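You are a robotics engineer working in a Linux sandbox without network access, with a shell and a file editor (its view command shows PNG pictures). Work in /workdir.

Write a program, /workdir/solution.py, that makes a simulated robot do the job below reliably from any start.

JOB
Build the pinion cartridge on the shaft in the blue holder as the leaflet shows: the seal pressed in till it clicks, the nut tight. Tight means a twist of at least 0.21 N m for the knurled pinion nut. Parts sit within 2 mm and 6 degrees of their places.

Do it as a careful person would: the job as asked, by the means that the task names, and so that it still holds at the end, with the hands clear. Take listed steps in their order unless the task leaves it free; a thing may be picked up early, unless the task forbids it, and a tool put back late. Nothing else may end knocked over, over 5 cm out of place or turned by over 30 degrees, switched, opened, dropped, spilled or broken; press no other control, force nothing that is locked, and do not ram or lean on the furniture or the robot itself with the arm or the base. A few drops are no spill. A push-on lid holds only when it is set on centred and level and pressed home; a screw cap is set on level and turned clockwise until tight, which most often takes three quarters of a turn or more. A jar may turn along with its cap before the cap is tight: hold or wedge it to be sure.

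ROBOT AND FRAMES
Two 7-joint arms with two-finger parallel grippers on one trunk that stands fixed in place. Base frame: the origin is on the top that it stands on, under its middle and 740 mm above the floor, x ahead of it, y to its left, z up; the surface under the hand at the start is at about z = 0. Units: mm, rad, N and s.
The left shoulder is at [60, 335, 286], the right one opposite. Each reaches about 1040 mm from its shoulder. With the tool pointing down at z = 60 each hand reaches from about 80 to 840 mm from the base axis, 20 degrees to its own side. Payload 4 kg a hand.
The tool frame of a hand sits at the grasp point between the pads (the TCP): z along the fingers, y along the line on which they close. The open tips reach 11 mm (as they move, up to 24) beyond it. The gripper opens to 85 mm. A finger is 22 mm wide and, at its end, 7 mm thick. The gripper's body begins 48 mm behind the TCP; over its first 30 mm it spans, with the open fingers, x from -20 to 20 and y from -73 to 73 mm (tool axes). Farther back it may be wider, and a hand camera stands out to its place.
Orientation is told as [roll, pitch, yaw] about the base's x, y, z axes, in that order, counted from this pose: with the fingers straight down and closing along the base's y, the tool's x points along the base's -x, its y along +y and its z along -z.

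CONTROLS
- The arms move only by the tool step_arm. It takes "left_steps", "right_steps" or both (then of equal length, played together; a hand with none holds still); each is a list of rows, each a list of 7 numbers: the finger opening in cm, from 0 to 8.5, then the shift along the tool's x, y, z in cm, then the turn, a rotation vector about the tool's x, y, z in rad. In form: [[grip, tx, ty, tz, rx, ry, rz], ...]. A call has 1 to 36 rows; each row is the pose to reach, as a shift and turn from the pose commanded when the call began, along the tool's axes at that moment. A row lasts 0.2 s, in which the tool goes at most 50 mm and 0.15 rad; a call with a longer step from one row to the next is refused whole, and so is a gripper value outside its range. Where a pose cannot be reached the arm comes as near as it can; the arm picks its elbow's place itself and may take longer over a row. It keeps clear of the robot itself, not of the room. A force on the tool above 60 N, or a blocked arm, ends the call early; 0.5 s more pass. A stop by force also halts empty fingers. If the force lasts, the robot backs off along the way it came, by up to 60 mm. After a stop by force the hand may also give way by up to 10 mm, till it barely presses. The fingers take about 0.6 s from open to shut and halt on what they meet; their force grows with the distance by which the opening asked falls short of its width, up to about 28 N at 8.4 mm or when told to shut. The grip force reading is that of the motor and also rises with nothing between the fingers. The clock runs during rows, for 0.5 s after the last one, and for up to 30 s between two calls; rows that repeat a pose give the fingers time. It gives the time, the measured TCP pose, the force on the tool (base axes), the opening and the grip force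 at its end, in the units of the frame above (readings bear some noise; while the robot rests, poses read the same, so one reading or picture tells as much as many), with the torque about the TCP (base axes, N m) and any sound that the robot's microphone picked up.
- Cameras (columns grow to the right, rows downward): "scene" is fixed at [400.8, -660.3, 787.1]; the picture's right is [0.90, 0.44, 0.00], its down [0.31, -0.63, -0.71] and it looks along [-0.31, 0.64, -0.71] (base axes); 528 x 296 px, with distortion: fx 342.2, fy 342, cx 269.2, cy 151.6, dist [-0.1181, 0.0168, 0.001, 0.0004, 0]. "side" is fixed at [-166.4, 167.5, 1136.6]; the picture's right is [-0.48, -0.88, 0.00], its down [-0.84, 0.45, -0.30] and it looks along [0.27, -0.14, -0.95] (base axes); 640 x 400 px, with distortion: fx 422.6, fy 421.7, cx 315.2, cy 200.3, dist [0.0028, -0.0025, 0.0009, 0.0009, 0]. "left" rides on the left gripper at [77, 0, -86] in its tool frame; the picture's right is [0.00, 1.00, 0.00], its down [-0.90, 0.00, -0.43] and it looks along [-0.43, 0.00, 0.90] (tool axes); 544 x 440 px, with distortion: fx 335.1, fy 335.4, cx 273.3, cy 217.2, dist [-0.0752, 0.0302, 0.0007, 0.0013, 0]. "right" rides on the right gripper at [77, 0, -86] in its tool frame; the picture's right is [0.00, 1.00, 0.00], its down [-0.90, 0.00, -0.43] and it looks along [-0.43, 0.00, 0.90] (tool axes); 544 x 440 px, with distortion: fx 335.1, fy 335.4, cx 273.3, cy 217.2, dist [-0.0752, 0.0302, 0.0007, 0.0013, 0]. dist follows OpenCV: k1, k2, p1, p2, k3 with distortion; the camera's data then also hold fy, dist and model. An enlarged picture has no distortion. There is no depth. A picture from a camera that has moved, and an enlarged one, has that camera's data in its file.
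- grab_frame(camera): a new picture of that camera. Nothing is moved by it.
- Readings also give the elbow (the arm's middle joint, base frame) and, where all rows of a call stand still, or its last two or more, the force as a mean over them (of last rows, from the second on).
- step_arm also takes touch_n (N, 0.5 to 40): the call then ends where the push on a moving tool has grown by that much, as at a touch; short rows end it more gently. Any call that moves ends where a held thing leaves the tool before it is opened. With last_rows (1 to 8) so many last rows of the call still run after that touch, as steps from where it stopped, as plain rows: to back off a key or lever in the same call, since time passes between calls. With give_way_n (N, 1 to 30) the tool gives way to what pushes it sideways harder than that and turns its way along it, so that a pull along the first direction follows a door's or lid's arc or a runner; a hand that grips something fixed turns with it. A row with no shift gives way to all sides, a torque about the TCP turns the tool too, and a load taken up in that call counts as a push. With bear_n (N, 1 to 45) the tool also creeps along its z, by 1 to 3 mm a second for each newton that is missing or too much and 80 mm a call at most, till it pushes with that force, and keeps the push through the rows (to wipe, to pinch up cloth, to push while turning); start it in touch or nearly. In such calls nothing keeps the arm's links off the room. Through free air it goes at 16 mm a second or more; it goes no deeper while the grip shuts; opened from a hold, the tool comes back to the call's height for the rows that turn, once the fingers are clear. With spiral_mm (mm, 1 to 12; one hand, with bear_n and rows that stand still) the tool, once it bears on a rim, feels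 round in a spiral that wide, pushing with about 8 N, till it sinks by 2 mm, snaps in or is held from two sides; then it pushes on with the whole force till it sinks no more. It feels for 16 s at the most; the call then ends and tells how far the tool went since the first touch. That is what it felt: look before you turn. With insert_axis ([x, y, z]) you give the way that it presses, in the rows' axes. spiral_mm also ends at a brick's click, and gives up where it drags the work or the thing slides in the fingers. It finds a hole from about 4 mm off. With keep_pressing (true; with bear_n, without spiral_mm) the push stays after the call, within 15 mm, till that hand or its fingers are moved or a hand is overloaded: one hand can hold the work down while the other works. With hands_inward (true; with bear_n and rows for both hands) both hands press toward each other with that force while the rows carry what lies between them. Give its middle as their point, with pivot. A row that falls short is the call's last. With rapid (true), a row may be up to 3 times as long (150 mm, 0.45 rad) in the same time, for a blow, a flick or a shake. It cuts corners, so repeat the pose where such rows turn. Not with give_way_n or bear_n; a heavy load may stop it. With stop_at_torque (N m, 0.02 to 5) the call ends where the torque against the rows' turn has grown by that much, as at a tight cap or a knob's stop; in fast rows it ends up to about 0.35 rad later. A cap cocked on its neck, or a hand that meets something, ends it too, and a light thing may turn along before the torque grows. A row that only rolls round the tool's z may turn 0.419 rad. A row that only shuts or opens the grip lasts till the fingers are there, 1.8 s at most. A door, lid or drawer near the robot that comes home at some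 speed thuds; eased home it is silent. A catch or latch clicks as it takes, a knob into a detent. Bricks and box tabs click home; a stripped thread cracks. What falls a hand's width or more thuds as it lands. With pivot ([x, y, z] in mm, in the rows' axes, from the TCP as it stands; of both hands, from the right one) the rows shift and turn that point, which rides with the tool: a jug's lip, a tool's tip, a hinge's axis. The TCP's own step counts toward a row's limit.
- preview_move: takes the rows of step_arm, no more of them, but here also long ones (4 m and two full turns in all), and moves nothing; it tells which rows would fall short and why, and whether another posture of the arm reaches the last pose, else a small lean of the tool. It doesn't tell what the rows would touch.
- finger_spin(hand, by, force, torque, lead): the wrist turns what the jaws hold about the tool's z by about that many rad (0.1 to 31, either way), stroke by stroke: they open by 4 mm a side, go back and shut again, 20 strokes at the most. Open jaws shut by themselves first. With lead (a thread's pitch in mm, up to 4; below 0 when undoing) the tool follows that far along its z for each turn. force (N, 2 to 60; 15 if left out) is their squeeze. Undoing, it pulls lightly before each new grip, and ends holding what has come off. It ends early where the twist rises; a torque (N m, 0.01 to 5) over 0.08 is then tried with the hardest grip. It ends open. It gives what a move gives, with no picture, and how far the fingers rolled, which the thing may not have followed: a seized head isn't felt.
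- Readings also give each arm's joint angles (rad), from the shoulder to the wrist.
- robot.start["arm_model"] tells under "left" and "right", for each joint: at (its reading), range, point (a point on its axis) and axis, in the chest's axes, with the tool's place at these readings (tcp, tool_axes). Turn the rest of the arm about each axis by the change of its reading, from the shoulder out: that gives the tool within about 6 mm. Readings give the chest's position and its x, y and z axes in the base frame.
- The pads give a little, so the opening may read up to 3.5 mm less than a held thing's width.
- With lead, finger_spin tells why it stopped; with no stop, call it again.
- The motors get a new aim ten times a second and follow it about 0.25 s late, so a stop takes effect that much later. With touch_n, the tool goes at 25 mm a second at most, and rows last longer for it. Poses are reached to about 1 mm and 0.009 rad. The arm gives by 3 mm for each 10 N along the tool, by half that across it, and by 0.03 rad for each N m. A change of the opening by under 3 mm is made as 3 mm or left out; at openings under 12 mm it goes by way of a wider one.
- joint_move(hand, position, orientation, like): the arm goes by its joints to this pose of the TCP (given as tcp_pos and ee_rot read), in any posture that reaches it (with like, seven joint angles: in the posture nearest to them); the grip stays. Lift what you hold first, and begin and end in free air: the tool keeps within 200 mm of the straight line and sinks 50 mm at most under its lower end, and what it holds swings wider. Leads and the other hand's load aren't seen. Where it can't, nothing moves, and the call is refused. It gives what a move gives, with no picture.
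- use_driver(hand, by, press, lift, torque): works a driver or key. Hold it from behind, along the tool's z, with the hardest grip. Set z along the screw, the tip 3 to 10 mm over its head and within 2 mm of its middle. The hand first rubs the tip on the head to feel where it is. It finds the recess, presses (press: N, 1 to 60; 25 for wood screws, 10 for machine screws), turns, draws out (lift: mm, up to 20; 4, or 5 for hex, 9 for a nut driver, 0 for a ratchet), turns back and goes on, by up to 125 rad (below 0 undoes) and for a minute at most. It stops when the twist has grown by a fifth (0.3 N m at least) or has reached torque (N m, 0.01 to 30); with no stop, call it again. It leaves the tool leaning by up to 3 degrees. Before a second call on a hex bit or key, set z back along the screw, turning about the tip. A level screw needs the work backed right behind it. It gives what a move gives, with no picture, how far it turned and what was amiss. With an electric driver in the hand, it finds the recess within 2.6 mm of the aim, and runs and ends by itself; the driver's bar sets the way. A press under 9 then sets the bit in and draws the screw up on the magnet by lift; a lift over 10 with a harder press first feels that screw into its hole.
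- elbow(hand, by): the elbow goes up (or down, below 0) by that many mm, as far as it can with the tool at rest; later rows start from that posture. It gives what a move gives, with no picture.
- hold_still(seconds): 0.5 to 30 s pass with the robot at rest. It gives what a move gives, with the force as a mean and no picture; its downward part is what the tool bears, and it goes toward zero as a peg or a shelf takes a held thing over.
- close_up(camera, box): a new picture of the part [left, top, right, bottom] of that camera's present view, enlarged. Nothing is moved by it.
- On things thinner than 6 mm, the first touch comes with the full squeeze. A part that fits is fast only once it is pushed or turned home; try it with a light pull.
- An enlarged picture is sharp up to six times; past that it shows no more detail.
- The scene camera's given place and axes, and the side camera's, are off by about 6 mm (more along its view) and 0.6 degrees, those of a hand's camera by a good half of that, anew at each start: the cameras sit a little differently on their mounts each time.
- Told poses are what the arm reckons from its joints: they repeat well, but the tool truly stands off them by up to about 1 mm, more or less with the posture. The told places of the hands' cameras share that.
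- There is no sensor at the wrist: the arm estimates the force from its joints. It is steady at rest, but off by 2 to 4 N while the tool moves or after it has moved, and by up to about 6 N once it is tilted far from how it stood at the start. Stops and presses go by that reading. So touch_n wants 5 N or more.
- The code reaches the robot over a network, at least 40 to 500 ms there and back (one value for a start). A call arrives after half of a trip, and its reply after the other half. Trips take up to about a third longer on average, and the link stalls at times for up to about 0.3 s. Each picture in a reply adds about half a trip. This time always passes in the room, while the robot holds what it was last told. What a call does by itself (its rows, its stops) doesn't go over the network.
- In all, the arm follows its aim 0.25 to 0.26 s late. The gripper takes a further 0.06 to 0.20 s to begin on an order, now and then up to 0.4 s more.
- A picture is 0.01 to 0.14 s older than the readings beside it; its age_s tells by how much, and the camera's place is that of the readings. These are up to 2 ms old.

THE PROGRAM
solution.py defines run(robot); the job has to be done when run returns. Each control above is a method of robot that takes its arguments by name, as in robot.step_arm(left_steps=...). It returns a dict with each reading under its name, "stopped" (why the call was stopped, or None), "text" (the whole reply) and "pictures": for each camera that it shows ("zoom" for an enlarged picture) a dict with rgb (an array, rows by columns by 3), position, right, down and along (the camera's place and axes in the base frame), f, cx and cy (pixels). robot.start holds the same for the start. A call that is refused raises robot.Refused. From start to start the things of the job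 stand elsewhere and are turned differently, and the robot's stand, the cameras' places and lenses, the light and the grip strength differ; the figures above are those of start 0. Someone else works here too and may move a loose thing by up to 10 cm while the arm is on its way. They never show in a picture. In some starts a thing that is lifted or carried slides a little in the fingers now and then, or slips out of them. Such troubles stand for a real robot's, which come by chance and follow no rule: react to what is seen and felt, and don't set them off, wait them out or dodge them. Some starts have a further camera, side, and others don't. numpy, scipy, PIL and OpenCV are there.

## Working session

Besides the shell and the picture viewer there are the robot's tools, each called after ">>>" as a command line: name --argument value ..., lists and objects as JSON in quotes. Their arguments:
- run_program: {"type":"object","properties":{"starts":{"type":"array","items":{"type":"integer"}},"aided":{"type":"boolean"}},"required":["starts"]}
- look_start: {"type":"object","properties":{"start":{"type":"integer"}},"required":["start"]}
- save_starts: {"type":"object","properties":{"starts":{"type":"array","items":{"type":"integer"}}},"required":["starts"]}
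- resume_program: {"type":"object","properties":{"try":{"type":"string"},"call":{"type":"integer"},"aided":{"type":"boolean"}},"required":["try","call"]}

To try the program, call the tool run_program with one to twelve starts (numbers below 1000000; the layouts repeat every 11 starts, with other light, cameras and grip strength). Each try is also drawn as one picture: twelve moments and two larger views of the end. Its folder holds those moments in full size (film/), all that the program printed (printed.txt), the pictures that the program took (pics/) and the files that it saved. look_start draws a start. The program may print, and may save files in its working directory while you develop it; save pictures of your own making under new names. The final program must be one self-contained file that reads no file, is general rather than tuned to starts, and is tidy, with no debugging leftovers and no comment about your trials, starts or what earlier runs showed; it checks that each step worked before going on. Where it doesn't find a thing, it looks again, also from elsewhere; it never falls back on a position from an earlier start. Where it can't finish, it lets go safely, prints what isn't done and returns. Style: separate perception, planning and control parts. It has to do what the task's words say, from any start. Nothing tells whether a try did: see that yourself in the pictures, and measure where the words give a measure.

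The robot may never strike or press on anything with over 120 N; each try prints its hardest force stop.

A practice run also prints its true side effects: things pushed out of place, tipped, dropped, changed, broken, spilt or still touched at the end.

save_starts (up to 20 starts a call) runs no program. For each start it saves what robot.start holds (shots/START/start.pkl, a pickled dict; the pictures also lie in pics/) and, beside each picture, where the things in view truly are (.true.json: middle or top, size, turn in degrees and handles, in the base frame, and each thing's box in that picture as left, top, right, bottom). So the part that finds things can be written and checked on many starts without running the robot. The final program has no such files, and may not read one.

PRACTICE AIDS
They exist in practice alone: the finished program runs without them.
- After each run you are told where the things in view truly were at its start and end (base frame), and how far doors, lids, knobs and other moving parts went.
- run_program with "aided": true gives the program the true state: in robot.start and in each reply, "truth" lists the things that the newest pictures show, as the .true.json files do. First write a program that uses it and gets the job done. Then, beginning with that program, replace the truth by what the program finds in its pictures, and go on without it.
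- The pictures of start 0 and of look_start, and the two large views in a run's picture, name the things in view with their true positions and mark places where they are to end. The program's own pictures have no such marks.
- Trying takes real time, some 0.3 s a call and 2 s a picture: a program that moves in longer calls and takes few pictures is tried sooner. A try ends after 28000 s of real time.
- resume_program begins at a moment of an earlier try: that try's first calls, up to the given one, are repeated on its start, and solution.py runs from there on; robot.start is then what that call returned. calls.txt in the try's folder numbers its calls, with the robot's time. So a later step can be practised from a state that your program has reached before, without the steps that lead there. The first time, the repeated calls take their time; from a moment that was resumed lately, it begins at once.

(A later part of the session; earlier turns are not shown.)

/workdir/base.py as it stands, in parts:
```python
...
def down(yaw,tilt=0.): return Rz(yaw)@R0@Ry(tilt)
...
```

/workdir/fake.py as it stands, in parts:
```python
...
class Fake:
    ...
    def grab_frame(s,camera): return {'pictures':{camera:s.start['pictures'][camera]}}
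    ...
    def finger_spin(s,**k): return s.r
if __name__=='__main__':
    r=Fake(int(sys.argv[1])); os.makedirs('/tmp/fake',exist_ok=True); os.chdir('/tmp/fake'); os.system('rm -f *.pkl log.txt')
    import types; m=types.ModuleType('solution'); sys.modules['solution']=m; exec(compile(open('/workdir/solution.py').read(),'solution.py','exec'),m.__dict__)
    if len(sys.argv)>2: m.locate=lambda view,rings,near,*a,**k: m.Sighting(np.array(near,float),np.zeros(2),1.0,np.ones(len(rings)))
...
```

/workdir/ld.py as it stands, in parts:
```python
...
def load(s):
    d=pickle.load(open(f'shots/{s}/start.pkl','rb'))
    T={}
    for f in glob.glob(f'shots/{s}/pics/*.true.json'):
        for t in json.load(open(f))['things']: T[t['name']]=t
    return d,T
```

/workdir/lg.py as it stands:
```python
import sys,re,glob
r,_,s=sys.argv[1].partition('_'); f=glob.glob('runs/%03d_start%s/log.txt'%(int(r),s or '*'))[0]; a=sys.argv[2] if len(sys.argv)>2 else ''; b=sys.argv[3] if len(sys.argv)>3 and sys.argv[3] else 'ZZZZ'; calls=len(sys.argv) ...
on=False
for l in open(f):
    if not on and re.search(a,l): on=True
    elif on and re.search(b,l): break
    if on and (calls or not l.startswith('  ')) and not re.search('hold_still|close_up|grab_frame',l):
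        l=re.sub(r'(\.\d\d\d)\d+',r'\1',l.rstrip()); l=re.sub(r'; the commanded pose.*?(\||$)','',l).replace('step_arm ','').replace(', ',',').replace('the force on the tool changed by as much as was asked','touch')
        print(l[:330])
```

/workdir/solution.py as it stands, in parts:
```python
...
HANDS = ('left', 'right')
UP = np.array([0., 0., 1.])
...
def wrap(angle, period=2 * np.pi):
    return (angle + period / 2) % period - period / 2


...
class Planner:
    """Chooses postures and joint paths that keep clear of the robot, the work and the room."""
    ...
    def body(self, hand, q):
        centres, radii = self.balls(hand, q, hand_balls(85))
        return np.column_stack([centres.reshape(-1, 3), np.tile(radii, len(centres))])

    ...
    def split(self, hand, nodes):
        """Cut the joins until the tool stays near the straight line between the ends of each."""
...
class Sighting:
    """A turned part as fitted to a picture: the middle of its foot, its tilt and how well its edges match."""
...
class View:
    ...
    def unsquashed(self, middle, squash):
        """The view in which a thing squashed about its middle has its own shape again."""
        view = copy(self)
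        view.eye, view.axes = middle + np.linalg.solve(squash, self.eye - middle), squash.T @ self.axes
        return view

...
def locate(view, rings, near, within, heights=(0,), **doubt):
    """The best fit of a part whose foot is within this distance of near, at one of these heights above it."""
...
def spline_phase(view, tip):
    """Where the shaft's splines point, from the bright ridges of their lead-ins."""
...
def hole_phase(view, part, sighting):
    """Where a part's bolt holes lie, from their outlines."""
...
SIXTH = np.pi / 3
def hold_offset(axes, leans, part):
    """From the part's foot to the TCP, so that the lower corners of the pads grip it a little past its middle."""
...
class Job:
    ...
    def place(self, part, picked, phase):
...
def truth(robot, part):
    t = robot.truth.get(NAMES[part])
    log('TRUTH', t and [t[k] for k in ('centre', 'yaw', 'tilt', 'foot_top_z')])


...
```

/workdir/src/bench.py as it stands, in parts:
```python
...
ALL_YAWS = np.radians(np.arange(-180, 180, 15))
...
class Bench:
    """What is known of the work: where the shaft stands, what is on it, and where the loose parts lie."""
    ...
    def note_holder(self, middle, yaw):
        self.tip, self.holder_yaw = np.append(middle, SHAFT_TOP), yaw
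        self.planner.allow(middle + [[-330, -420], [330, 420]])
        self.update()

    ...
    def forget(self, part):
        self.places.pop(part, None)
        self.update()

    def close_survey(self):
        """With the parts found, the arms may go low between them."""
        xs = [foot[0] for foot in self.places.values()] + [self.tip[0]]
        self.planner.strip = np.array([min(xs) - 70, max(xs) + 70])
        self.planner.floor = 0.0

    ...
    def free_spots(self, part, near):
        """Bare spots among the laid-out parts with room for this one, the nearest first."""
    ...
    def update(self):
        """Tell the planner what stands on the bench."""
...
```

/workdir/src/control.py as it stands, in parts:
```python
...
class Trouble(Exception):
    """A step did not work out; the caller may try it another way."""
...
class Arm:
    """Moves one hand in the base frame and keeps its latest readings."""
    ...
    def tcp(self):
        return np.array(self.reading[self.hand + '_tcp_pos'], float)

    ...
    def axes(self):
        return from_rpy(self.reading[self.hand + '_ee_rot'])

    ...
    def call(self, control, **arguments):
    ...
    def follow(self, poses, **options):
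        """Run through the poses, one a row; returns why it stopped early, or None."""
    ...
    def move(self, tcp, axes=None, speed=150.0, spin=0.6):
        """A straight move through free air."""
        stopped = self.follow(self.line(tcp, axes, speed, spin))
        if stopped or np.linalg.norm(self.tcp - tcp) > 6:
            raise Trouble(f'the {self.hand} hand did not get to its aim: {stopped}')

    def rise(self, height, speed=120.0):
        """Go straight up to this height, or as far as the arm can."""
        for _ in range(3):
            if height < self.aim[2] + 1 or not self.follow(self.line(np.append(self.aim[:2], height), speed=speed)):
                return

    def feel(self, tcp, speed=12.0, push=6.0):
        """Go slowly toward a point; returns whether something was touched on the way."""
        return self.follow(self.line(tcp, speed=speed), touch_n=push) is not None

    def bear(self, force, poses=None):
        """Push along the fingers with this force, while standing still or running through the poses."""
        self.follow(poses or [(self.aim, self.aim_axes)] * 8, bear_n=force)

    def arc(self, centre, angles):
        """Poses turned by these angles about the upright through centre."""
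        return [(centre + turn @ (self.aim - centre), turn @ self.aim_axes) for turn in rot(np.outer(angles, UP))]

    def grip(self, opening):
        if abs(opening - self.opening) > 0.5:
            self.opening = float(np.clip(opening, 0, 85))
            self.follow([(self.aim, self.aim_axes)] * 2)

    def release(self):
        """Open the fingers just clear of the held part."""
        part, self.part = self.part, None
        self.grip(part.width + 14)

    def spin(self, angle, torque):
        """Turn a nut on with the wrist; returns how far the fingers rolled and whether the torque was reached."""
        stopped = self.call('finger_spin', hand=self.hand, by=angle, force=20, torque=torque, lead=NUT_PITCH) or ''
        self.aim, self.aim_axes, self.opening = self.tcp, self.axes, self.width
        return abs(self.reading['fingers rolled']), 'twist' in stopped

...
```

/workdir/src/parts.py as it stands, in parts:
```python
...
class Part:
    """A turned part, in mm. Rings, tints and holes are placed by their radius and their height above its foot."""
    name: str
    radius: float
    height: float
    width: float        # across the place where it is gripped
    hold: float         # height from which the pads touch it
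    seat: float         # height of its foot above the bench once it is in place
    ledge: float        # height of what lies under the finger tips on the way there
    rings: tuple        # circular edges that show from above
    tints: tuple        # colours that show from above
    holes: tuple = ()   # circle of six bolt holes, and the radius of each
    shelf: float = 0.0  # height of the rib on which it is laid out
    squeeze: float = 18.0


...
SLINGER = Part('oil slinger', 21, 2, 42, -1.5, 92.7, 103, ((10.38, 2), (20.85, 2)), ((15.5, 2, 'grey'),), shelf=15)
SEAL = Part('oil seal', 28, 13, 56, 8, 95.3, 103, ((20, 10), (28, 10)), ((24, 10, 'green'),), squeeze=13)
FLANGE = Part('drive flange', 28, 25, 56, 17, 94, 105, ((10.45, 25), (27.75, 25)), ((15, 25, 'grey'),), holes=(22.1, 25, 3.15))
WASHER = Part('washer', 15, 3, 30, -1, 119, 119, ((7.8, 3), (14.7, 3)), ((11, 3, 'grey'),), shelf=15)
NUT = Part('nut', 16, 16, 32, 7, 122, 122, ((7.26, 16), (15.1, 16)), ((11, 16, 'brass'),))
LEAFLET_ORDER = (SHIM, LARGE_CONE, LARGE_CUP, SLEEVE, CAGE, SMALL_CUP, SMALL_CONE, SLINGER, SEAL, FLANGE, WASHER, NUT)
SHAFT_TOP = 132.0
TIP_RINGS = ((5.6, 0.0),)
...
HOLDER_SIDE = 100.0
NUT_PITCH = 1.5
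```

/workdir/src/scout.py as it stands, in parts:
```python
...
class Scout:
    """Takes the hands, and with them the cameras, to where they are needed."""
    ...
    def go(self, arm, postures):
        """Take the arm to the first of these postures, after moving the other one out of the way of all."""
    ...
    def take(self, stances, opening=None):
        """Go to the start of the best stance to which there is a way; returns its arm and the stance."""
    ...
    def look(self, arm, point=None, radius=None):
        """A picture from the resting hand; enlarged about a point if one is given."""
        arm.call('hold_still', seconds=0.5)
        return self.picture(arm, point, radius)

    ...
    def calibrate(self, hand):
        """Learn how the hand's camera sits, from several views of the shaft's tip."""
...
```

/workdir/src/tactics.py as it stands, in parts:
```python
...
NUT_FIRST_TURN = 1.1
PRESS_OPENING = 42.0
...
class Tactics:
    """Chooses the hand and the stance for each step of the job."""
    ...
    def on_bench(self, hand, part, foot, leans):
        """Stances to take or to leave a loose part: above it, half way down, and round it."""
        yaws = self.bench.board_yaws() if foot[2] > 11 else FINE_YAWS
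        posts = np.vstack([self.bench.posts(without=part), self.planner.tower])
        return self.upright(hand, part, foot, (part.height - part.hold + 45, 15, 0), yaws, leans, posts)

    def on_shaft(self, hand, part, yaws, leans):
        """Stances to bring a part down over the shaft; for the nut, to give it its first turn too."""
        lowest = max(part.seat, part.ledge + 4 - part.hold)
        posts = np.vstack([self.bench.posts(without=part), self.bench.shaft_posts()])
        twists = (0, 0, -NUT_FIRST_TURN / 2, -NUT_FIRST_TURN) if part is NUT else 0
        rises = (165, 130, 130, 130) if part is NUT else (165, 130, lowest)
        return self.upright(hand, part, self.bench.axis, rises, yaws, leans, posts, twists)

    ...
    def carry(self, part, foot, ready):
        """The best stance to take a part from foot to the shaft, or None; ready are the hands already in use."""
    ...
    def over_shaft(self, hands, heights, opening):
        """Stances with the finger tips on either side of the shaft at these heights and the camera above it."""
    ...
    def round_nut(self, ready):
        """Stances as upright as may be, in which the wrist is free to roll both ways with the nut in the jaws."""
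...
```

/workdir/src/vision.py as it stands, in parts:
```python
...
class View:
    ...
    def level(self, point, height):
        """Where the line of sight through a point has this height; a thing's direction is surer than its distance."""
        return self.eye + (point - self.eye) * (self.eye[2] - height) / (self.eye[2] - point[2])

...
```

```bash
cd /workdir && cat > src/job.py <<'E'
import sys
from contextlib import suppress
from functools import partial
from scout import *

ATTEMPTS = 8
ALIGN_HEIGHT = 138.0    # a held part's foot hovers here while it is centred on the shaft
CLEAR_HEIGHT = 195.0    # the TCP's height at which fingers and part are clear of the shaft
NUT_TORQUES = (0.3, 0.25)


class Job:
    """Builds the cartridge step by step; each step checks its result and raises Trouble where it failed."""

    def __init__(self, robot):
        self.planner = Planner(robot.start)
        self.arms = {hand: Arm(robot, self.planner, hand) for hand in HANDS}
        self.bench = Bench(self.planner)
        self.tactics = Tactics(self.planner, self.bench)
        self.scout = Scout(robot, self.planner, self.arms, self.bench, self.tactics)

    def steps(self):
        yield 'find the holder and the parts', self.survey
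        for part in LEAFLET_ORDER:
            yield f'fit the {part.name}', partial(self.fit, part)
            if part is SEAL:
                yield 'press the seal in', self.press_seal
        yield 'tighten the nut', self.tighten

    def persist(self, name, step):
        """Try a step till it works, each time another way; returns whether it did."""
        for attempt in range(ATTEMPTS):
            self.planner.whim = 0.6 * attempt
            try:
                step()
                return True
            except Trouble as trouble:
                print(f'Trying to {name}: {trouble}.')
                log('TROUBLE', name, trouble)  # dbg
                self.empty_hands()
        return False

    def survey(self):
        self.scout.search(LEAFLET_ORDER)
        if self.bench.tip is None or len(self.bench.places) < len(LEAFLET_ORDER) - 1:
            raise Trouble('not everything was found')
        self.bench.close_survey()

    def fit(self, part):
        """Bring a part to the shaft, unless it has got there already, and see that it lies in its place."""
        bench = self.bench
        seen = self.inspect(part) if bench.may_be_on_shaft(part) else None
        if seen is None:
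            arm, phase = self.fetch(part)
            self.mount(arm, part, phase)
            seen = self.inspect(part, arm)
        if seen is None:
            raise Trouble('it does not show on the shaft')
        if seen.foot[2] > part.seat + 3.5:
            self.press(seen.foot[2] + part.height, part.rings[0][0] + part.rings[-1][0] - 4, (8,))
            raise Trouble('it sat too high and was nudged down')
        bench.fitted.append(part)
        bench.update()

    def fetch(self, part):
        """Get the part into a hand, held so that it can go on the shaft."""
        bench, ready = self.bench, self.scout.mounts
        self.scout.search([part])
        if part not in bench.places:
            raise Trouble('it was not found')
        stance = self.tactics.carry(part, bench.places[part], ready)
        if stance is None:
            relay = self.tactics.relay(part, ready)
            if relay is None:
                raise Trouble('no hand can take it')
            log('RELAY', relay[0].hand, relay[0].lean, relay[1])  # dbg
            self.set_down(self.pick(part, relay[0])[0], relay[1])
            return self.fetch(part)
        if stance.hand not in ready:
            self.scout.calibrate(stance.hand)
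        return self.pick(part, stance)

    def sight_loose(self, arm, part, within):
        """Look at a part that lies under the hand, and note its exact place."""
        bench, foot = self.bench, self.bench.places[part]
        view = self.scout.look(arm, foot + part.height * UP, part.radius + within + 2)
        seen = locate(view, part.rings, foot, within, (0, -foot[2]) if foot[2] else (0,), rise=5)
        log('loose', seen.foot, seen.match, seen.ring_match)  # dbg
        if seen.match < 0.5:
            bench.forget(part)
            raise Trouble('it is no longer where it was')
        other_level = arm.hand in self.scout.mounts and abs(seen.foot[2] - foot[2]) > 4
        bench.note(part, view.level(seen.foot, max(seen.foot[2], 0) if other_level else foot[2]))
        return view, seen

    def pick(self, part, stance):
        """Take a loose part; returns the arm and the turn from the tool's yaw to the part's bolt holes."""
        bench = self.bench
        arm, _ = self.scout.take([stance], part.width + 14)
        log('pick', arm.hand, stance.yaw, stance.lean, stance.cost, stance.postures[0])  # dbg
        offset = hold_offset(stance.turns[0], stance.lean, part)
        view, seen = self.sight_loose(arm, part, 14)
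        phase = hole_phase(view, part, seen)[0] - stance.yaw if part.holes else 0.0
        hold = bench.places[part] + offset
        arm.move(hold + (part.height - part.hold + 12) * UP)
        if arm.feel(hold, speed=22) and arm.tcp[2] > hold[2] + 1.5:
            bench.forget_around(hold)
            raise Trouble('the fingers met something on the way down')
        self.sight_loose(arm, part, 6)
        if np.linalg.norm(bench.places[part] + offset - hold) > 2.5:
            raise Trouble('it has shifted between the fingers')
        arm.grip(part.width - part.squeeze)
        bench.forget(part)
        if not holds(part, arm.width):
            raise Trouble(f'the fingers closed to {arm.width:.0f} mm, which is not its width')
        arm.part, arm.lean = part, stance.lean
        arm.move(hold + 15 * UP, speed=60)
        arm.move(stance.points[0])
        return arm, phase

    def set_down(self, arm, spot):
        """Put the held part down gently on a free spot."""
        part = arm.part
        _, stance = self.scout.take(self.tactics.on_bench(arm.hand, part, spot, [arm.lean]))
        arm.move(stance.points[1] + 5 * UP)
        arm.feel(stance.points[2] - 1.5 * UP)
        arm.release()
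        self.bench.note(part, spot)
        arm.move(stance.points[0])

    def sight_held(self, arm, part):
        """The held part, and the shaft's tip seen through its bore."""
        foot = arm.tcp - hold_offset(arm.axes, arm.lean, part)
        view = self.scout.look(arm, foot + part.height * UP, min(part.radius, 30) + 7)
        squash = arm.axes @ np.diag([1, (arm.width + 1) / part.width if part is SEAL else 1, 1]) @ arm.axes.T
        held = locate(view.unsquashed(foot, squash), part.rings, foot, 6, rise=1.5, sway=0.02)
        held.foot = foot + squash @ (held.foot - foot)
        tip = locate(view, TIP_RINGS, self.bench.tip, 3, rise=0.3)
        log('held', held.foot - foot, np.degrees(held.tilt), held.match, 'tip', tip.foot, tip.match)  # dbg
        return view, held, tip

    def align(self, arm, part):
        """Centre the held part just above the shaft; returns the height of the TCP above its foot."""
        bench = self.bench
        for count in range(7):
            view, held, tip = self.sight_held(arm, part)
            if held.match < 0.45:
                raise Trouble('it does not sit in the fingers as it should')
            bench.note_tip(tip)
            miss = (bench.tip - held.foot) * [1, 1, 0]
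            turn = wrap(bench.phase - hole_phase(view, part, held)[0], SIXTH) if part is FLANGE else 0.0
            log('miss', miss, np.degrees(turn))  # dbg
            if tip.match > 0.45 and np.linalg.norm(miss) < 0.4 + 0.08 * count and abs(turn) < 0.03 + 0.005 * count:
                return arm.tcp[2] - held.foot[2]
            (aim, axes), = arm.arc(held.foot, [turn])
            aim = aim + 0.75 * miss + (ALIGN_HEIGHT - held.foot[2]) * UP
            # Each correction ends with the same short descent, so that the joints' play is taken up as on the way down.
            arm.follow([(aim + rise * UP, axes) for rise in (6, 6, 3, 0)])
        raise Trouble('it could not be centred on the shaft')

    def lower(self, arm, part, above):
        """Feel the centred part down the shaft, easing it past what it catches on; returns whether it got there."""
        lowest = max(part.seat - 2, part.ledge + 5.5 - part.hold)
        for count in range(3):
            if count:
                angles = np.linspace(0, 2 * np.pi, 17)[1:]
                stir = count * 0.6 * np.sin(angles / 2)[:, None] * np.stack([np.cos(2 * angles), np.sin(2 * angles), 0 * angles], 1)
                poses = arm.arc(self.bench.axis, count * 0.08 * np.sin(angles))
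                arm.follow([(tcp + shift, axes) for (tcp, axes), shift in zip(poses, stir)])
            arm.feel(np.append(arm.aim[:2], lowest + above))
            log('down', arm.tcp[2] - above, 'wanted', lowest, arm.force)  # dbg
            if arm.tcp[2] - above < max(lowest, part.seat) + 2.5:
                return True
        return False

    def mount(self, arm, part, phase):
        """Carry the held part over the shaft, lower it to its place and let go."""
        bench = self.bench
        yaws = bench.phase - phase + SIXTH * np.arange(6) if part.holes else ALL_YAWS
        _, stance = self.scout.take(self.tactics.on_shaft(arm.hand, part, yaws, [arm.lean]))
        log('mount', stance.yaw, stance.cost, stance.postures[0])  # dbg
        arm.move(stance.points[0] - 24 * UP)
        for _ in range(3):
            above = self.align(arm, part)
            if self.lower(arm, part, above):
                break
            arm.rise(ALIGN_HEIGHT + above, speed=40)
        else:
            raise Trouble('it does not go down the shaft')
        self.sight_held(arm, part)  # dbg
        if part is NUT:
            arm.follow(arm.arc(bench.axis + arm.aim - arm.tcp, np.linspace(0, -NUT_FIRST_TURN, 15)[1:]))
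        arm.release()
        bench.last_places[part] = bench.axis
        arm.move(np.append(arm.aim[:2], max(arm.aim[2] + 20, 150)))

    def inspect(self, part, arm=None):
        """Look down on the shaft, by default with the nearest camera; returns the part's sighting there, or None."""
        bench = self.bench
        if arm is None:
            arm, _ = self.scout.take(self.tactics.over_shaft(self.scout.mounts, (170,), 85), 85)
        view = self.scout.look(arm, bench.axis + (part.seat + part.height) * UP, min(part.radius, 30) + 10)
        bench.note_tip(locate(view, TIP_RINGS, bench.tip, 4, rise=0.3))
        phase, clear = spline_phase(view, bench.tip)
        if clear > 0.2 and LEAFLET_ORDER.index(part) < LEAFLET_ORDER.index(FLANGE):
            bench.phase = phase
        seen = locate(view, part.rings, bench.axis + part.seat * UP, 3, (0, 5, 10, 20), rise=10, sway=0.02)
        log('inspect', part.name, seen.foot - bench.axis - part.seat * UP, np.degrees(seen.tilt), seen.match, seen.ring_match, 'tip', bench.tip, np.degrees(phase), clear)  # dbg
        arm.rise(CLEAR_HEIGHT)
        return seen if seen.match > 0.35 else None

    def press(self, top, opening, forces):
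        """Push down with both finger tips on what lies at this height; returns whether a click was heard."""
        arm, stance = self.scout.take(
            self.tactics.over_shaft(self.scout.mounts, (170, top + 8, top - 5), opening), opening)
        arm.move(stance.points[1])
        arm.sounds.clear()
        arm.feel(stance.points[2])
        for force in forces:
            arm.bear(force)
            log('pressed', force, arm.tcp[2] - stance.points[2][2] + top - 5, arm.sounds)  # dbg
            if any(arm.sounds):
                break
        arm.rise(CLEAR_HEIGHT)
        return any(arm.sounds)

    def press_seal(self):
        if not self.press(SEAL.seat + 10, PRESS_OPENING, (24, 32, 40)):
            raise Trouble('no click was heard')

    def tighten(self):
        """Run the nut down, stroke by stroke, till the wrist feels the torque twice with the nut at the bottom."""
        arm, stance = self.scout.take(self.tactics.round_nut(self.scout.mounts), NUT.width + 16)
        log('spin', arm.hand, stance.yaw, stance.lean, stance.cost, stance.postures[1])  # dbg
        turned, stops = 0.0, 0
        while stops < 2 and turned < 60:
            arm.move(stance.points[1], stance.turns[1], spin=0.7)
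            rolled, stopped = arm.spin(2.3, NUT_TORQUES[turned > 44])
            turned, stops = turned + max(rolled, 0.5), stops + 1 if stopped else 0
            log('spun', rolled, stopped, turned, nut_truth(self))  # dbg
        arm.rise(CLEAR_HEIGHT)
        if stops < 2:
            raise Trouble('it did not get tight')
        seen = self.inspect(NUT)
        if seen is None or seen.foot[2] > NUT_TIGHT + 3:
            raise Trouble('it is not down on the washer')

    def empty_hands(self):
        """Put down what the hands still hold, and lift them clear."""
        bench = self.bench
        for arm in self.arms.values():
            part = arm.part
            with suppress(Trouble):
                if part and holds(part, arm.width):
                    arm.rise(CLEAR_HEIGHT, speed=60)
                    for spot in [bench.last_places[part], *bench.free_spots(part, arm.tcp)[:12:3]]:
                        if self.tactics.on_bench(arm.hand, part, spot, [arm.lean]):
                            self.set_down(arm, spot)
                            break
            if arm.part:
                bench.last_places[part] = arm.tcp
                arm.release()
            elif arm.width > arm.opening + 2:
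                arm.grip(arm.width + 14)
            with suppress(Trouble):
                arm.rise(CLEAR_HEIGHT)

    def stand_clear(self):
        self.empty_hands()
        for arm in self.arms.values():
            with suppress(Trouble):
                arm.rise(CLEAR_HEIGHT + 70)


def holds(part, reading):
    """Whether the fingers stand as they do with this part between them; the soft seal gives way to them."""
    return part is SEAL or -4 < reading - part.width < 1.5


def run(robot):
    robot = spy(robot)  # dbg
    job = Job(robot)
    steps = list(job.steps())
    steps = resume(job, robot, steps)  # dbg
    while steps and job.persist(*steps[0]):
        checkpoint(job, robot, steps)  # dbg
        del steps[0]
    job.stand_clear()
    print('Not done: ' + ', '.join(name for name, _ in steps) + '.' if steps else 'The cartridge is built.')
E
python3 - <<'E'
p='/workdir/src/bench.py'; t=open(p).read()
t=t.replace('''    def close_survey''','''    def forget_around(self, point):
        """Doubt the places of the parts near this point."""
        for part, foot in list(self.places.items()):
            if np.hypot(*(foot - point)[:2]) < 130:
                self.forget(part)

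    def note_tip(self, seen):
        if seen.match > 0.55:
            self.tip = np.append(seen.foot[:2], SHAFT_TOP)

    def may_be_on_shaft(self, part):
        last = self.last_places.get(part)
        return part not in self.places and last is not None and np.hypot(*(last - self.tip)[:2]) < 60

    def close_survey''')
open(p,'w').write(t)
p='/workdir/src/parts.py'; t=open(p).read()
t=t.replace("SEAL = Part('oil seal', 28, 13, 56, 8, 95.3,","SEAL = Part('oil seal', 28, 13, 56, 8, 97,").replace("NUT = Part('nut', 16, 16, 32, 7, 122, 122,","NUT = Part('nut', 16, 16, 32, 7, 129.5, 122,").replace("NUT_PITCH = 1.5","NUT_PITCH = 1.5\nNUT_TIGHT = 121.5")
t=t.replace("once it is in place","once it is set on")
open(p,'w').write(t)
E
cat > src/dbg.py <<'E'
import pickle
import time
import re
import os
import sys
from control import *
LOG = open('log.txt', 'a', buffering=1)
RESUME = None
NAMES = dict(zip(LEAFLET_ORDER, ['brass depth shim', 'large bearing cone', 'large bearing cup', 'black spacer sleeve', 'red bearing cage', 'small bearing cup', 'small bearing cone', 'black oil slinger', 'green oil seal', 'splined drive flange', 'pinion washer', 'knurled pinion nut']))


def log(*a):
    print(*[np.round(x, 3 if x.size == 6 else 2).tolist() if isinstance(x, np.ndarray) else (round(float(x), 3) if isinstance(x, (float, np.floating)) else x) for x in a], file=LOG)


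def caller_tag():
    f, names, part = sys._getframe(2), [], None
    while f:
        if f.f_code.co_name not in ('picture', 'look'):
            names.append(f.f_code.co_name)
        if part is None and f.f_code.co_name != 'scan' and isinstance(f.f_locals.get('part'), Part):
            part = f.f_locals['part']
        f = f.f_back
    return names[0] + (' ' + part.name if part else '')


class Spy:
    """Logs every call."""
    def __init__(self, robot):
        self.r, self.start, self.Refused, self.truth, self.n, self.last = robot, robot.start, robot.Refused, {}, 0, robot.start
        self.note(robot.start)

    def note(self, r):
        for t in r.get('truth') or []:
            self.truth[t['name']] = t

    def __getattr__(self, name):
        def f(**k):
            self.n += 1
            try:
                r = getattr(self.r, name)(**k)
            except self.Refused as e:
                log(self.n, name, 'REFUSED', e)
                raise
            self.note(r)
            if 'left_tcp_pos' in r:
                self.last = r
                h = k.get('hand') or ('left' if 'left_steps' in k else 'right')
                o = {a: b for a, b in k.items() if not a.endswith('_steps') and a not in ('hand', 'position', 'orientation', 'like')}
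                snd = [l for l in r['text'].split('\n') if not re.match(r'(left|right|time_s|chest|truth)', l)]
                log('  ', self.n, name, h, o or '', 't', r['time_s'], r[h + '_tcp_pos'], r[h + '_ee_rot'], 'F', r[h + '_ft_force'], 'w', r[h + '_gripper_width'], r[h + '_grip_force'], ' | '.join(snd)[:400])
            else:
                tag = caller_tag()
                for cam, p in r.get('pictures', {}).items():
                    p = dict(p, tag=tag, camera=k['camera'], truth=r.get('truth'), reading={a: b for a, b in self.last.items() if a.startswith(('left', 'right', 'time'))})
                    p['rgb'] = None
                    pickle.dump(p, open(f'v{self.n:03d}.pkl', 'wb'))
                    t = [t for t in r.get('truth') or [] for q, n in NAMES.items() if n == t['name'] and tag.endswith(' ' + q.name)]
                    log('  ', self.n, name, k, tag)
                    if t:
                        log('    truth', self.n, [t[0][a] for a in ('centre', 'yaw', 'tilt', 'foot_top_z')])
            return r
        return f


def spy(robot):
    if RESUME:
        ck = pickle.load(open(RESUME, 'rb'))
        robot.start = {**ck['start'], **{k: v for k, v in robot.start.items() if k != 'pictures'}}
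    return Spy(robot)


def checkpoint(job, robot, steps):
    b = job.bench
    named = lambda d: {p.name: f for p, f in d.items()}
    k = 16 - len(steps)
    pickle.dump(dict(n=robot.n, left=len(steps) - 1, start=robot.start, tip=b.tip, phase=b.phase, hy=b.holder_yaw, places=named(b.places), first=named(b.first_places), last=named(b.last_places), fitted=[p.name for p in b.fitted], mounts=job.scout.mounts, room=job.planner.room, strip=job.planner.strip), open(f'ck_{k}.pk', 'wb'))
    log('===== DONE', steps[0][0], 'ck', k, 'call', robot.n, 't', robot.last['time_s'], 'cpu', round(time.process_time()))


def resume(job, robot, steps):
    if not RESUME:
        return steps
    ck, b, pl = pickle.load(open(RESUME, 'rb')), job.bench, job.planner
    robot.n = ck['n']
    by = {p.name: p for p in LEAFLET_ORDER}
    b.tip, b.phase, b.holder_yaw = ck['tip'], ck['phase'], ck['hy']
    b.places, b.first_places, b.last_places = ({by[n]: f for n, f in ck[k].items()} for k in ('places', 'first', 'last'))
    b.fitted = [by[n] for n in ck['fitted']]
    job.scout.mounts, pl.room, pl.strip, pl.floor = ck['mounts'], ck['room'], ck['strip'], 0
    b.update()
    return steps[-ck['left']:]


def nut_truth(job):
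    r = job.scout.robot
    if not r.truth:
        return ''
    r.grab_frame(camera=min(job.arms.values(), key=lambda a: np.linalg.norm(a.tcp - job.bench.tip)).hand)
    return [r.truth[n][k] for n, k in ((NAMES[NUT], 'yaw'), (NAMES[NUT], 'foot_top_z'), ('pinion shaft', 'yaw'))]
E
cat > build.py <<'E'
"""python3 build.py [dbg [checkpoint]]"""
import sys,re
def build(dbg=False,resume=None,extra=()):
    names='kin parts plan bench tactics control vision'.split()+['dbg']*dbg+['scout','job']+list(extra)
    imports=[];body=[]
    for n in names:
        t=open(f'src/{n}.py').read()
        rest=[]
        for l in t.split('\n'):
            if re.match(r'from (kin|plan|control|parts|vision|scout|job|dbg|bench|tactics) import',l): continue
            if l.endswith('# dbg') and not dbg: continue
            if re.match(r'(import|from) \S+',l):
                if l not in imports: imports.append(l)
            else: rest.append(l)
        body.append('\n'.join(rest).strip('\n'))
    t='\n'.join(imports)+'\n\n'+'\n\n\n'.join(body)+'\n'
    return t.replace('RESUME = None','RESUME = %r'%resume) if resume else t
if __name__=='__main__':
    a=sys.argv[1:]
    open('solution.py','w').write(build(bool(a),a[1] if len(a)>1 and a[1] else None,a[2:]))
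E
cat > fake2.py <<'E'
"""Kinematic dry run with perception patched out."""
import sys, os, types, numpy as np, time
from fake import *
L=int(sys.argv[1]); r=Fake(L); T={t['name']:t for t in r.start['truth']}; os.makedirs('/tmp/fake',exist_ok=True); os.chdir('/tmp/fake'); os.system('rm -f *.pkl log.txt')
m=types.ModuleType('solution'); sys.modules['solution']=m; exec(compile(open('/workdir/solution.py').read(),'solution.py','exec'),m.__dict__)
m.locate=lambda view,rings,near,*a,**k: m.Sighting(np.array(near,float)-(8*m.UP if rings is m.NUT.rings and near[2]==129.5 else 0),np.zeros(2),1.0,np.ones(len(rings)))
m.holds=lambda *a: True
m.hole_phase=lambda *a:(0.0,1)
m.spline_phase=lambda *a:(0.0,1)
def search(self,parts,views=0):
    b=self.bench
    if b.tip is None:
        b.note_holder(np.array(T['pinion shaft']['centre'][:2]),0.)
    for p in parts:
        if p not in b.places: b.note(p,np.array(T[m.NAMES[p]]['centre'][:2]+[p.shelf],float))
m.Scout.search=search
Fake.finger_spin=lambda s,**k: dict(s.r,stopped='twist',**{'fingers rolled':0.1})
old=Fake.step_arm
Fake.step_arm=lambda s,**k: dict(old(s,**k),heard='snap')
m.run(r)
E
python3 build.py dbg && time python3 fake2.py 0 && grep -v '^  ' /tmp/fake/log.txt | grep -E 'DONE|TROU|RELAY|spin|failed'
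```

```text
The cartridge is built.
===== DONE find the holder and the parts ck 1 call 0 t 0.0 cpu 1
===== DONE fit the brass shim ck 2 call 44 t 0.0 cpu 3
===== DONE fit the large bearing cone ck 3 call 69 t 0.0 cpu 6
===== DONE fit the large bearing cup ck 4 call 93 t 0.0 cpu 8
===== DONE fit the spacer sleeve ck 5 call 117 t 0.0 cpu 10
===== DONE fit the bearing cage ck 6 call 141 t 0.0 cpu 13
===== DONE fit the small bearing cup ck 7 call 189 t 0.0 cpu 17
===== DONE fit the small bearing cone ck 8 call 214 t 0.0 cpu 19
===== DONE fit the oil slinger ck 9 call 241 t 0.0 cpu 21
===== DONE fit the oil seal ck 10 call 269 t 0.0 cpu 23
===== DONE press the seal in ck 11 call 275 t 0.0 cpu 24
===== DONE fit the drive flange ck 12 call 300 t 0.0 cpu 26
===== DONE fit the washer ck 13 call 326 t 0.0 cpu 28
===== DONE fit the nut ck 14 call 352 t 0.0 cpu 29
spin left 0.262 0.0 0.0 [1.25, 0.37, 0.0, 1.97, -0.0, 0.8, 1.63]
===== DONE tighten the nut ck 15 call 368 t 0.0 cpu 32
real	0m32.512s
user	0m30.662s
sys	0m1.833s
```

>>> run_program --starts '[110]' --aided true

```text
start 110: the program ran to its end; ended at 1492 s after 604 calls; force stops 0; side effects: none; picture: runs/027_start110/film.png
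truly, at the start (base frame, mm): brass depth shim middle [57.0, 237.0, 16.0], turned -101.0 degrees; large bearing cone middle [201.0, 56.0, 8.0], turned -56.0 degrees; large bearing cup middle [142.0, 145.0, 7.0], turned -68.0 degrees; black spacer sleeve middle [163.0, 240.0, 11.0], turned -126.0 degrees; red bearing cage middle [319.0, 92.0, 30.0], turned -87.0 degrees; small bearing cup middle [164.0, -121.0, 6.0], turned -93.0 degrees; small bearing cone middle [151.0, -262.0, 8.0], turned -102.0 degrees; black oil slinger middle [45.0, 176.0, 16.0], turned -101.0 degrees; splined drive flange middle [255.0, -227.0, 13.0], turned -62.0 degrees; pinion washer middle [33.0, 119.0, 17.0], turned -101.0 degrees; green oil seal middle [90.0, -81.0, 6.0], turned -75.0 degrees; knurled pinion nut middle [158.0, -329.0, 8.0], turned -62.0 degrees; pinion leaflet middle [514.0, -67.0, 133.0], turned -84.0 degrees; white tray middle [305.0, 585.0, 13.0], turned -90.0 degrees; pinion shaft middle [180.0, -30.0, 70.0], turned -90.0 degrees
truly, at the end (base frame, mm): brass depth shim middle [180.0, -30.0, 39.0], turned -112.0 degrees; large bearing cone middle [180.0, -30.0, 47.0], turned -57.0 degrees; large bearing cup middle [180.0, -30.0, 49.0], turned -89.0 degrees; red bearing cage middle [180.0, -30.0, 73.0], turned -101.0 degrees; small bearing cone middle [180.0, -30.0, 84.0], turned -126.0 degrees; black oil slinger middle [180.0, -30.0, 93.0], turned -116.0 degrees; splined drive flange middle [180.0, -30.0, 106.0], turned -42.0 degrees; pinion washer middle [180.0, -30.0, 120.0], turned -104.0 degrees; green oil seal middle [180.0, -30.0, 101.0], turned -87.0 degrees; knurled pinion nut middle [180.0, -30.0, 129.0], turned 70.0 degrees; pinion shaft middle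 [180.0, -30.0, 70.0], turned -99.0 degrees; shim board middle [45.0, 176.0, 8.0], turned -101.0 degrees; pinion leaflet middle [514.0, -67.0, 133.0], turned -84.0 degrees
Trying to fit the small bearing cup: the shaft's tip did not show clearly.
Trying to tighten the nut: it is not down on the washer.
Trying to tighten the nut: it is not down on the washer.
Trying to tighten the nut: it is not down on the washer.
Trying to tighten the nut: it is not down on the washer.
Trying to tighten the nut: it is not down on the washer.
Trying to tighten the nut: it is not down on the washer.
Trying to tighten the nut: it is not down on the washer.
Trying to tighten the nut: it is not down on the washer.
Not done: tighten the nut.
```

```bash
cd /workdir && python3 lg.py 27 | grep -vE '^(recog|loose|miss)' | cut -c1-200 | head -150
```

```text
survey right [233.75,-22.16,403.41] (array([182.004,-28.911]),np.float64(1.570))
survey right [257.2,49.87,405.31] None
survey right [128.22,24.7,410.17] None
===== DONE find the holder and the parts ck 1 call 23 t 31.8 cpu 13
calib [182.3,-29.69,133.24] 0.995
calib [182.33,-30.75,133.16] 0.994
calib [181.92,-28.74,133.64] 0.994
calib [182.38,-29.7,133.5] 0.993
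calib [182.22,-29.86,133.12] 0.994
calib [182.52,-29.75,133.45] 0.994
mount right 6 [1.36,-0.834,1.858,0.001,0.002,-0.001] [179.89,-30.0,132.01] 0.85
pick right 5.736 0.524 1.46 [1.29,0.78,-0.0,1.64,-0.79,0.75,1.9]
mount -0.524 0.784 [0.69,0.31,0.0,2.09,-0.58,1.02,2.31]
held [-0.53,-0.02,0.53] [0.2,-0.32] 0.916 tip [179.92,-30.28,132.01] 0.995
held [-0.33,0.04,0.54] [0.12,-0.3] 0.922 tip [180.13,-30.39,132.01] 0.995
down 45.36 wanted 45.5 [-1.8,1.0,0.0]
held [-0.64,-0.07,-0.39] [0.11,0.12] 0.492 tip [178.47,-29.78,132.01] 0.27
inspect brass shim [0.25,-0.03,0.44] [0.05,0.07] 0.542 [0.360,0.730] tip [180.06,-30.35,132.0] 29.75 0.43
===== DONE fit the brass shim ck 2 call 70 t 107.7 cpu 17
pick right 1.92 0.524 0.034 [1.4,0.85,0.0,1.47,0.26,1.3,-2.76]
mount 2.094 0.448 [1.48,0.49,0.0,1.76,0.3,1.35,-2.66]
held [0.35,-0.25,1.31] [0.04,0.31] 0.943 tip [180.09,-29.92,131.98] 0.989
held [0.5,-0.02,1.2] [0.06,0.28] 0.941 tip [180.41,-29.79,131.99] 0.99
held [0.26,-0.07,1.2] [-0.01,0.38] 0.944 tip [180.19,-30.01,131.99] 0.99
down 40.002 wanted 37 [-1.3,-1.7,0.1]
held [0.41,-0.2,1.09] [-0.14,0.08] 0.616 tip [180.07,-29.91,132.04] 0.571
inspect large bearing cone [0.19,-0.27,0.95] [0.0,0.02] 0.683 [0.540,0.670,0.829] tip [180.29,-29.98,132.0] 28.75 0.187
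===== DONE fit the large bearing cone ck 3 call 103 t 177.2 cpu 20
pick right 2.793 0.524 0.0 [1.7,0.84,0.0,1.51,0.52,1.11,-2.36]
mount 2.618 0.436 [1.62,0.38,0.0,1.96,0.48,1.15,-2.42]
held [-0.01,0.23,0.63] [-0.08,0.1] 0.923 tip [179.92,-30.0,132.0] 0.704
down 43.192 wanted 40 [-1.2,0.3,-1.0]
held [0.13,0.22,0.47] [-0.02,-0.1] 0.709 tip [179.94,-29.68,132.05] 0.552
inspect large bearing cup [0.58,0.11,0.98] [0.06,-0.0] 0.91 [0.870,0.949] tip [180.02,-29.82,132.0] 29.75 0.234
===== DONE fit the large bearing cup ck 4 call 127 t 219.2 cpu 22
pick right -2.618 0.524 0.029 [1.64,0.75,-0.0,1.67,0.84,0.65,-1.78]
mount 2.618 1.214 [1.63,0.37,0.0,1.95,0.47,1.17,-2.41]
held [0.39,-0.09,1.02] [0.07,0.1] 0.81 tip [180.08,-29.8,132.0] 0.861
held [0.4,-0.14,0.71] [0.03,0.09] 0.828 tip [180.07,-30.12,131.97] 0.851
held [0.4,0.11,0.95] [0.11,0.11] 0.814 tip [180.11,-29.96,131.97] 0.782
down 55.9 wanted 53 [-2.3,-1.6,1.1]
held [0.27,0.12,0.46] [0.15,0.09] 0.634 tip [180.15,-29.81,132.03] 0.885
inspect spacer sleeve [-0.02,-0.41,0.99] [0.1,-0.02] 0.817 [0.730,0.899] tip [179.98,-29.89,132.0] 29.75 0.249
===== DONE fit the spacer sleeve ck 5 call 157 t 271.3 cpu 25
pick right 2.618 0.524 0.0 [1.33,0.74,0.0,1.55,0.57,1.09,-2.19]
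mount 2.557 0.0 [1.61,0.34,0.0,1.88,0.44,1.28,-2.39]
held [-0.35,0.82,1.05] [0.36,0.28] 0.944 tip [180.15,-29.98,131.99] 0.797
held [-0.36,0.86,0.96] [0.34,0.33] 0.94 tip [180.12,-29.87,132.0] 0.713
down 45.037 wanted 42 [-2.8,1.4,-2.2]
held [-0.98,1.11,0.64] [0.44,0.51] 0.946 tip [180.27,-29.74,132.05] 0.982
inspect bearing cage [0.11,-0.16,0.85] [0.32,-0.1] 0.988 [1.0,0.980] tip [180.0,-29.66,132.0] 29.75 0.289
===== DONE fit the bearing cage ck 6 call 184 t 317.5 cpu 28
calib [182.04,-30.57,128.62] 0.982
calib [180.85,-31.47,127.77] 0.995
calib [182.5,-31.17,124.5] 0.856
calib [181.9,-30.94,127.81] 0.972
calib [181.96,-30.78,128.0] 0.993
calib [181.77,-30.6,128.02] 0.993
mount left 6 [0.489,-2.373,-4.457,-0.003,-0.001,-0.002] [180.2,-30.0,131.99] 6.548
TROUBLE fit the small bearing cup the shaft's tip did not show clearly
calib [181.01,-31.46,128.09] 0.983
calib [179.88,-31.95,127.76] 0.985
calib [181.45,-30.65,127.65] 0.927
calib [180.67,-31.75,127.47] 0.945
calib [181.33,-31.47,128.01] 0.991
calib [181.04,-31.59,128.15] 0.99
mount left 6 [-0.525,-1.968,-4.192,0.002,0.001,-0.004] [179.65,-30.02,131.99] 1.015
pick left -1.396 0.524 1.082 [1.72,1.14,0.88,1.13,-0.59,1.68,-2.66]
mount -2.094 0.097 [1.49,0.6,0.0,1.54,0.29,1.44,-2.64]
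held [0.45,0.56,1.09] [-0.2,0.15] 0.962 tip [179.69,-30.29,132.01] 0.995
held [0.47,0.25,0.92] [-0.2,0.14] 0.947 tip [179.86,-30.56,132.02] 0.994
down 100.544 wanted 101.0 [1.6,0.4,0.8]
held [0.48,0.27,0.76] [-0.14,0.16] 0.96 tip [179.95,-30.34,132.01] 0.993
inspect small bearing cup [-0.15,-0.4,0.51] [0.03,-0.0] 0.973 [0.970,0.970] tip [179.88,-30.45,132.0] 30.25 0.563
===== DONE fit the small bearing cup ck 7 call 254 t 429.9 cpu 34
pick left 0.698 0.524 0.0 [1.15,0.83,-0.0,1.53,-0.75,0.78,1.84]
mount 0.524 0.049 [0.82,0.37,0.0,1.95,-0.6,1.04,2.17]
held [0.06,-0.02,-0.19] [0.0,-0.19] 0.833 tip [180.1,-29.62,132.01] 0.993
down 116.574 wanted 98.0 [0.5,-1.5,-1.0]
down 97.774 wanted 98.0 [-0.6,-0.4,0.1]
held [0.12,0.07,0.47] [0.08,-0.43] 0.942 tip [179.9,-29.68,132.02] 0.993
inspect small bearing cone [0.07,-0.25,1.45] [-0.08,0.2] 0.808 [0.759,0.860] tip [179.95,-29.73,132.0] 29.75 0.558
===== DONE fit the small bearing cone ck 8 call 281 t 485.3 cpu 35
pick right 6.434 0.524 0.872 [1.3,0.86,0.0,1.44,-0.53,1.13,2.29]
mount 0.0 0.122 [0.81,0.45,0.0,1.87,-0.4,1.23,2.54]
held [-0.55,0.03,-1.01] [0.21,-0.58] 0.818 tip [180.01,-30.07,132.01] 0.996
down 116.264 wanted 110.0 [-2.2,-1.5,1.5]
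down 116.064 wanted 110.0 [-0.9,-3.3,0.8]
down 115.864 wanted 110.0 [-2.1,-2.0,2.0]
held [-0.18,-0.05,-0.2] [0.1,-0.87] 0.893 tip [180.09,-30.29,132.0] 0.997
held [0.09,0.09,-0.33] [0.26,-0.77] 0.868 tip [179.95,-30.11,132.0] 0.997
down 109.848 wanted 110.0 [-3.9,-1.0,-0.3]
held [-0.13,-0.07,0.69] [0.2,-0.27] 0.828 tip [180.27,-30.13,131.99] 0.996
inspect oil slinger [0.11,0.11,0.53] [0.08,0.2] 0.761 [0.519,1.0] tip [180.02,-30.28,132.0] 29.75 0.532
===== DONE fit the oil slinger ck 9 call 318 t 560.4 cpu 37
pick left -2.094 0.524 0.892 [1.66,0.87,0.0,1.45,0.22,1.32,-2.81]
mount -2.094 0.0 [1.49,0.6,0.0,1.55,0.29,1.44,-2.64]
held [0.67,0.79,-0.96] [0.96,-0.23] 0.912 tip [179.7,-30.35,132.03] 0.995
held [0.59,0.69,-0.75] [0.85,-0.24] 0.9 tip [179.66,-30.39,132.05] 0.996
down 100.303 wanted 100.5 [1.2,0.5,0.2]
held [0.2,-0.09,1.0] [0.84,-0.53] 0.898 tip [179.95,-30.31,132.04] 0.994
inspect oil seal [-0.21,-0.62,-0.83] [0.04,0.18] 0.984 [0.990,0.980] tip [179.9,-30.62,132.0] 30.25 0.585
===== DONE fit the oil seal ck 10 call 349 t 621.0 cpu 39
pressed 24 103.574 ['','snap']
===== DONE press the seal in ck 11 call 356 t 633.3 cpu 40
pick left 2.967 0.524 0.0 [1.5,0.81,-0.0,1.53,0.74,0.81,-1.84]
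mount 3.534 0.0 [1.64,0.44,0.0,1.81,0.5,1.19,-2.29]
held [-0.16,0.05,0.04] [-0.02,0.86] 0.813 tip [179.43,-30.41,132.03] 0.992
held [-0.07,-0.17,-0.54] [-0.03,0.82] 0.802 tip [179.65,-30.22,132.02] 0.991
held [0.03,-0.17,-0.64] [0.02,0.85] 0.806 tip [179.41,-30.07,132.01] 0.992
down 93.913 wanted 93.5 [0.4,-1.3,2.6]
held [0.2,-0.12,-0.61] [0.08,0.19] 0.814 tip [179.75,-30.42,132.05] 0.995
inspect drive flange [0.08,0.24,-0.87] [0.23,-0.17] 0.756 [0.610,0.899] tip [179.68,-30.03,132.0] 30.25 0.66
===== DONE fit the drive flange ck 12 call 387 t 681.9 cpu 42
pick right 6.434 0.524 0.0 [1.29,0.76,0.0,1.67,-0.56,1.03,2.38]
mount 0.262 0.365 [0.89,0.5,0.0,1.77,-0.31,1.32,2.66]
held [0.24,-0.2,0.71] [-0.18,-0.13] 0.973 tip [180.12,-30.33,131.98] 0.991
down 125.467 wanted 125.5 [-3.4,-1.4,1.8]
held [0.43,-0.05,0.56] [-0.18,-0.15] 0.977 tip [180.11,-30.4,132.0] 0.993
inspect washer [0.21,-0.37,1.66] [0.42,0.05] 0.993 [1.0,0.990] tip [180.22,-30.11,132.0] 11.75 0.01
===== DONE fit the washer ck 13 call 412 t 722.2 cpu 44
pick left 1.047 0.524 0.0 [1.23,0.85,-0.0,1.46,-0.74,0.6,1.44]
mount 0.785 0.081 [0.8,0.29,0.0,2.08,-0.7,0.89,2.04]
held [-0.29,0.11,-0.29] [-0.02,0.0] 0.989 tip [179.96,-29.5,132.01] 0.985
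held [-0.21,0.02,-0.37] [-0.02,-0.01] 0.989 tip [180.12,-29.65,131.99] 0.988
down 129.581 wanted 127.5 [-1.3,-2.4,3.2]
held [-0.21,0.09,-0.66] [-0.04,0.01] 0.989 tip [179.99,-29.52,132.03] 0.995
inspect nut [0.04,0.04,-0.45] [-0.01,0.07] 0.995 [1.0,0.990] tip [180.05,-29.89,132.0] 15.25 0.044
===== DONE fit the nut ck 14 call 441 t 778.4 cpu 46
spin left 0.262 0.0 0.0 [1.25,0.38,0.0,1.97,-0.0,0.8,1.64]
spun 2.304 False 2.304 [88.0,[129.0,145.0],-90.0]
spun 2.304 False 4.608 [-43.0,[128.0,144.0],-90.0]
spun 2.304 False 6.912 [-175.0,[128.0,144.0],-90.0]
spun 2.304 False 9.216 [52.0,[127.0,143.0],-90.0]
spun 2.304 False 11.52 [-79.0,[127.0,143.0],-90.0]
spun 2.304 False 13.824 [149.0,[126.0,142.0],-90.0]
spun 2.304 False 16.128 [18.0,[125.0,141.0],-90.0]
spun 2.304 False 18.432 [-114.0,[125.0,141.0],-90.0]
spun 2.304 False 20.736 [115.0,[124.0,140.0],-90.0]
spun 2.304 False 23.04 [-16.0,[124.0,140.0],-90.0]
spun 2.304 False 25.344 [-147.0,[123.0,139.0],-90.0]
spun 2.304 False 27.648 [80.0,[123.0,139.0],-90.0]
spun 2.304 False 29.952 [-52.0,[122.0,138.0],-90.0]
spun 2.304 False 32.256 [177.0,[122.0,138.0],-96.0]
spun 1.641 True 33.897 [72.0,[121.0,137.0],-97.0]
spun 0.14 True 34.397 [71.0,[121.0,137.0],-98.0]
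inspect nut [-1.29,-0.38,-1.45] [0.05,-0.2] 0.714 [0.479,0.939] tip [179.92,-30.38,132.0] 59.75 0.018
TROUBLE tighten the nut it is not down on the washer
spin left 0.785 0.0 0.026 [1.25,0.38,0.0,1.97,-0.0,0.8,1.11]
spun 0.227 True 0.5 [71.0,[121.0,137.0],-98.0]
```

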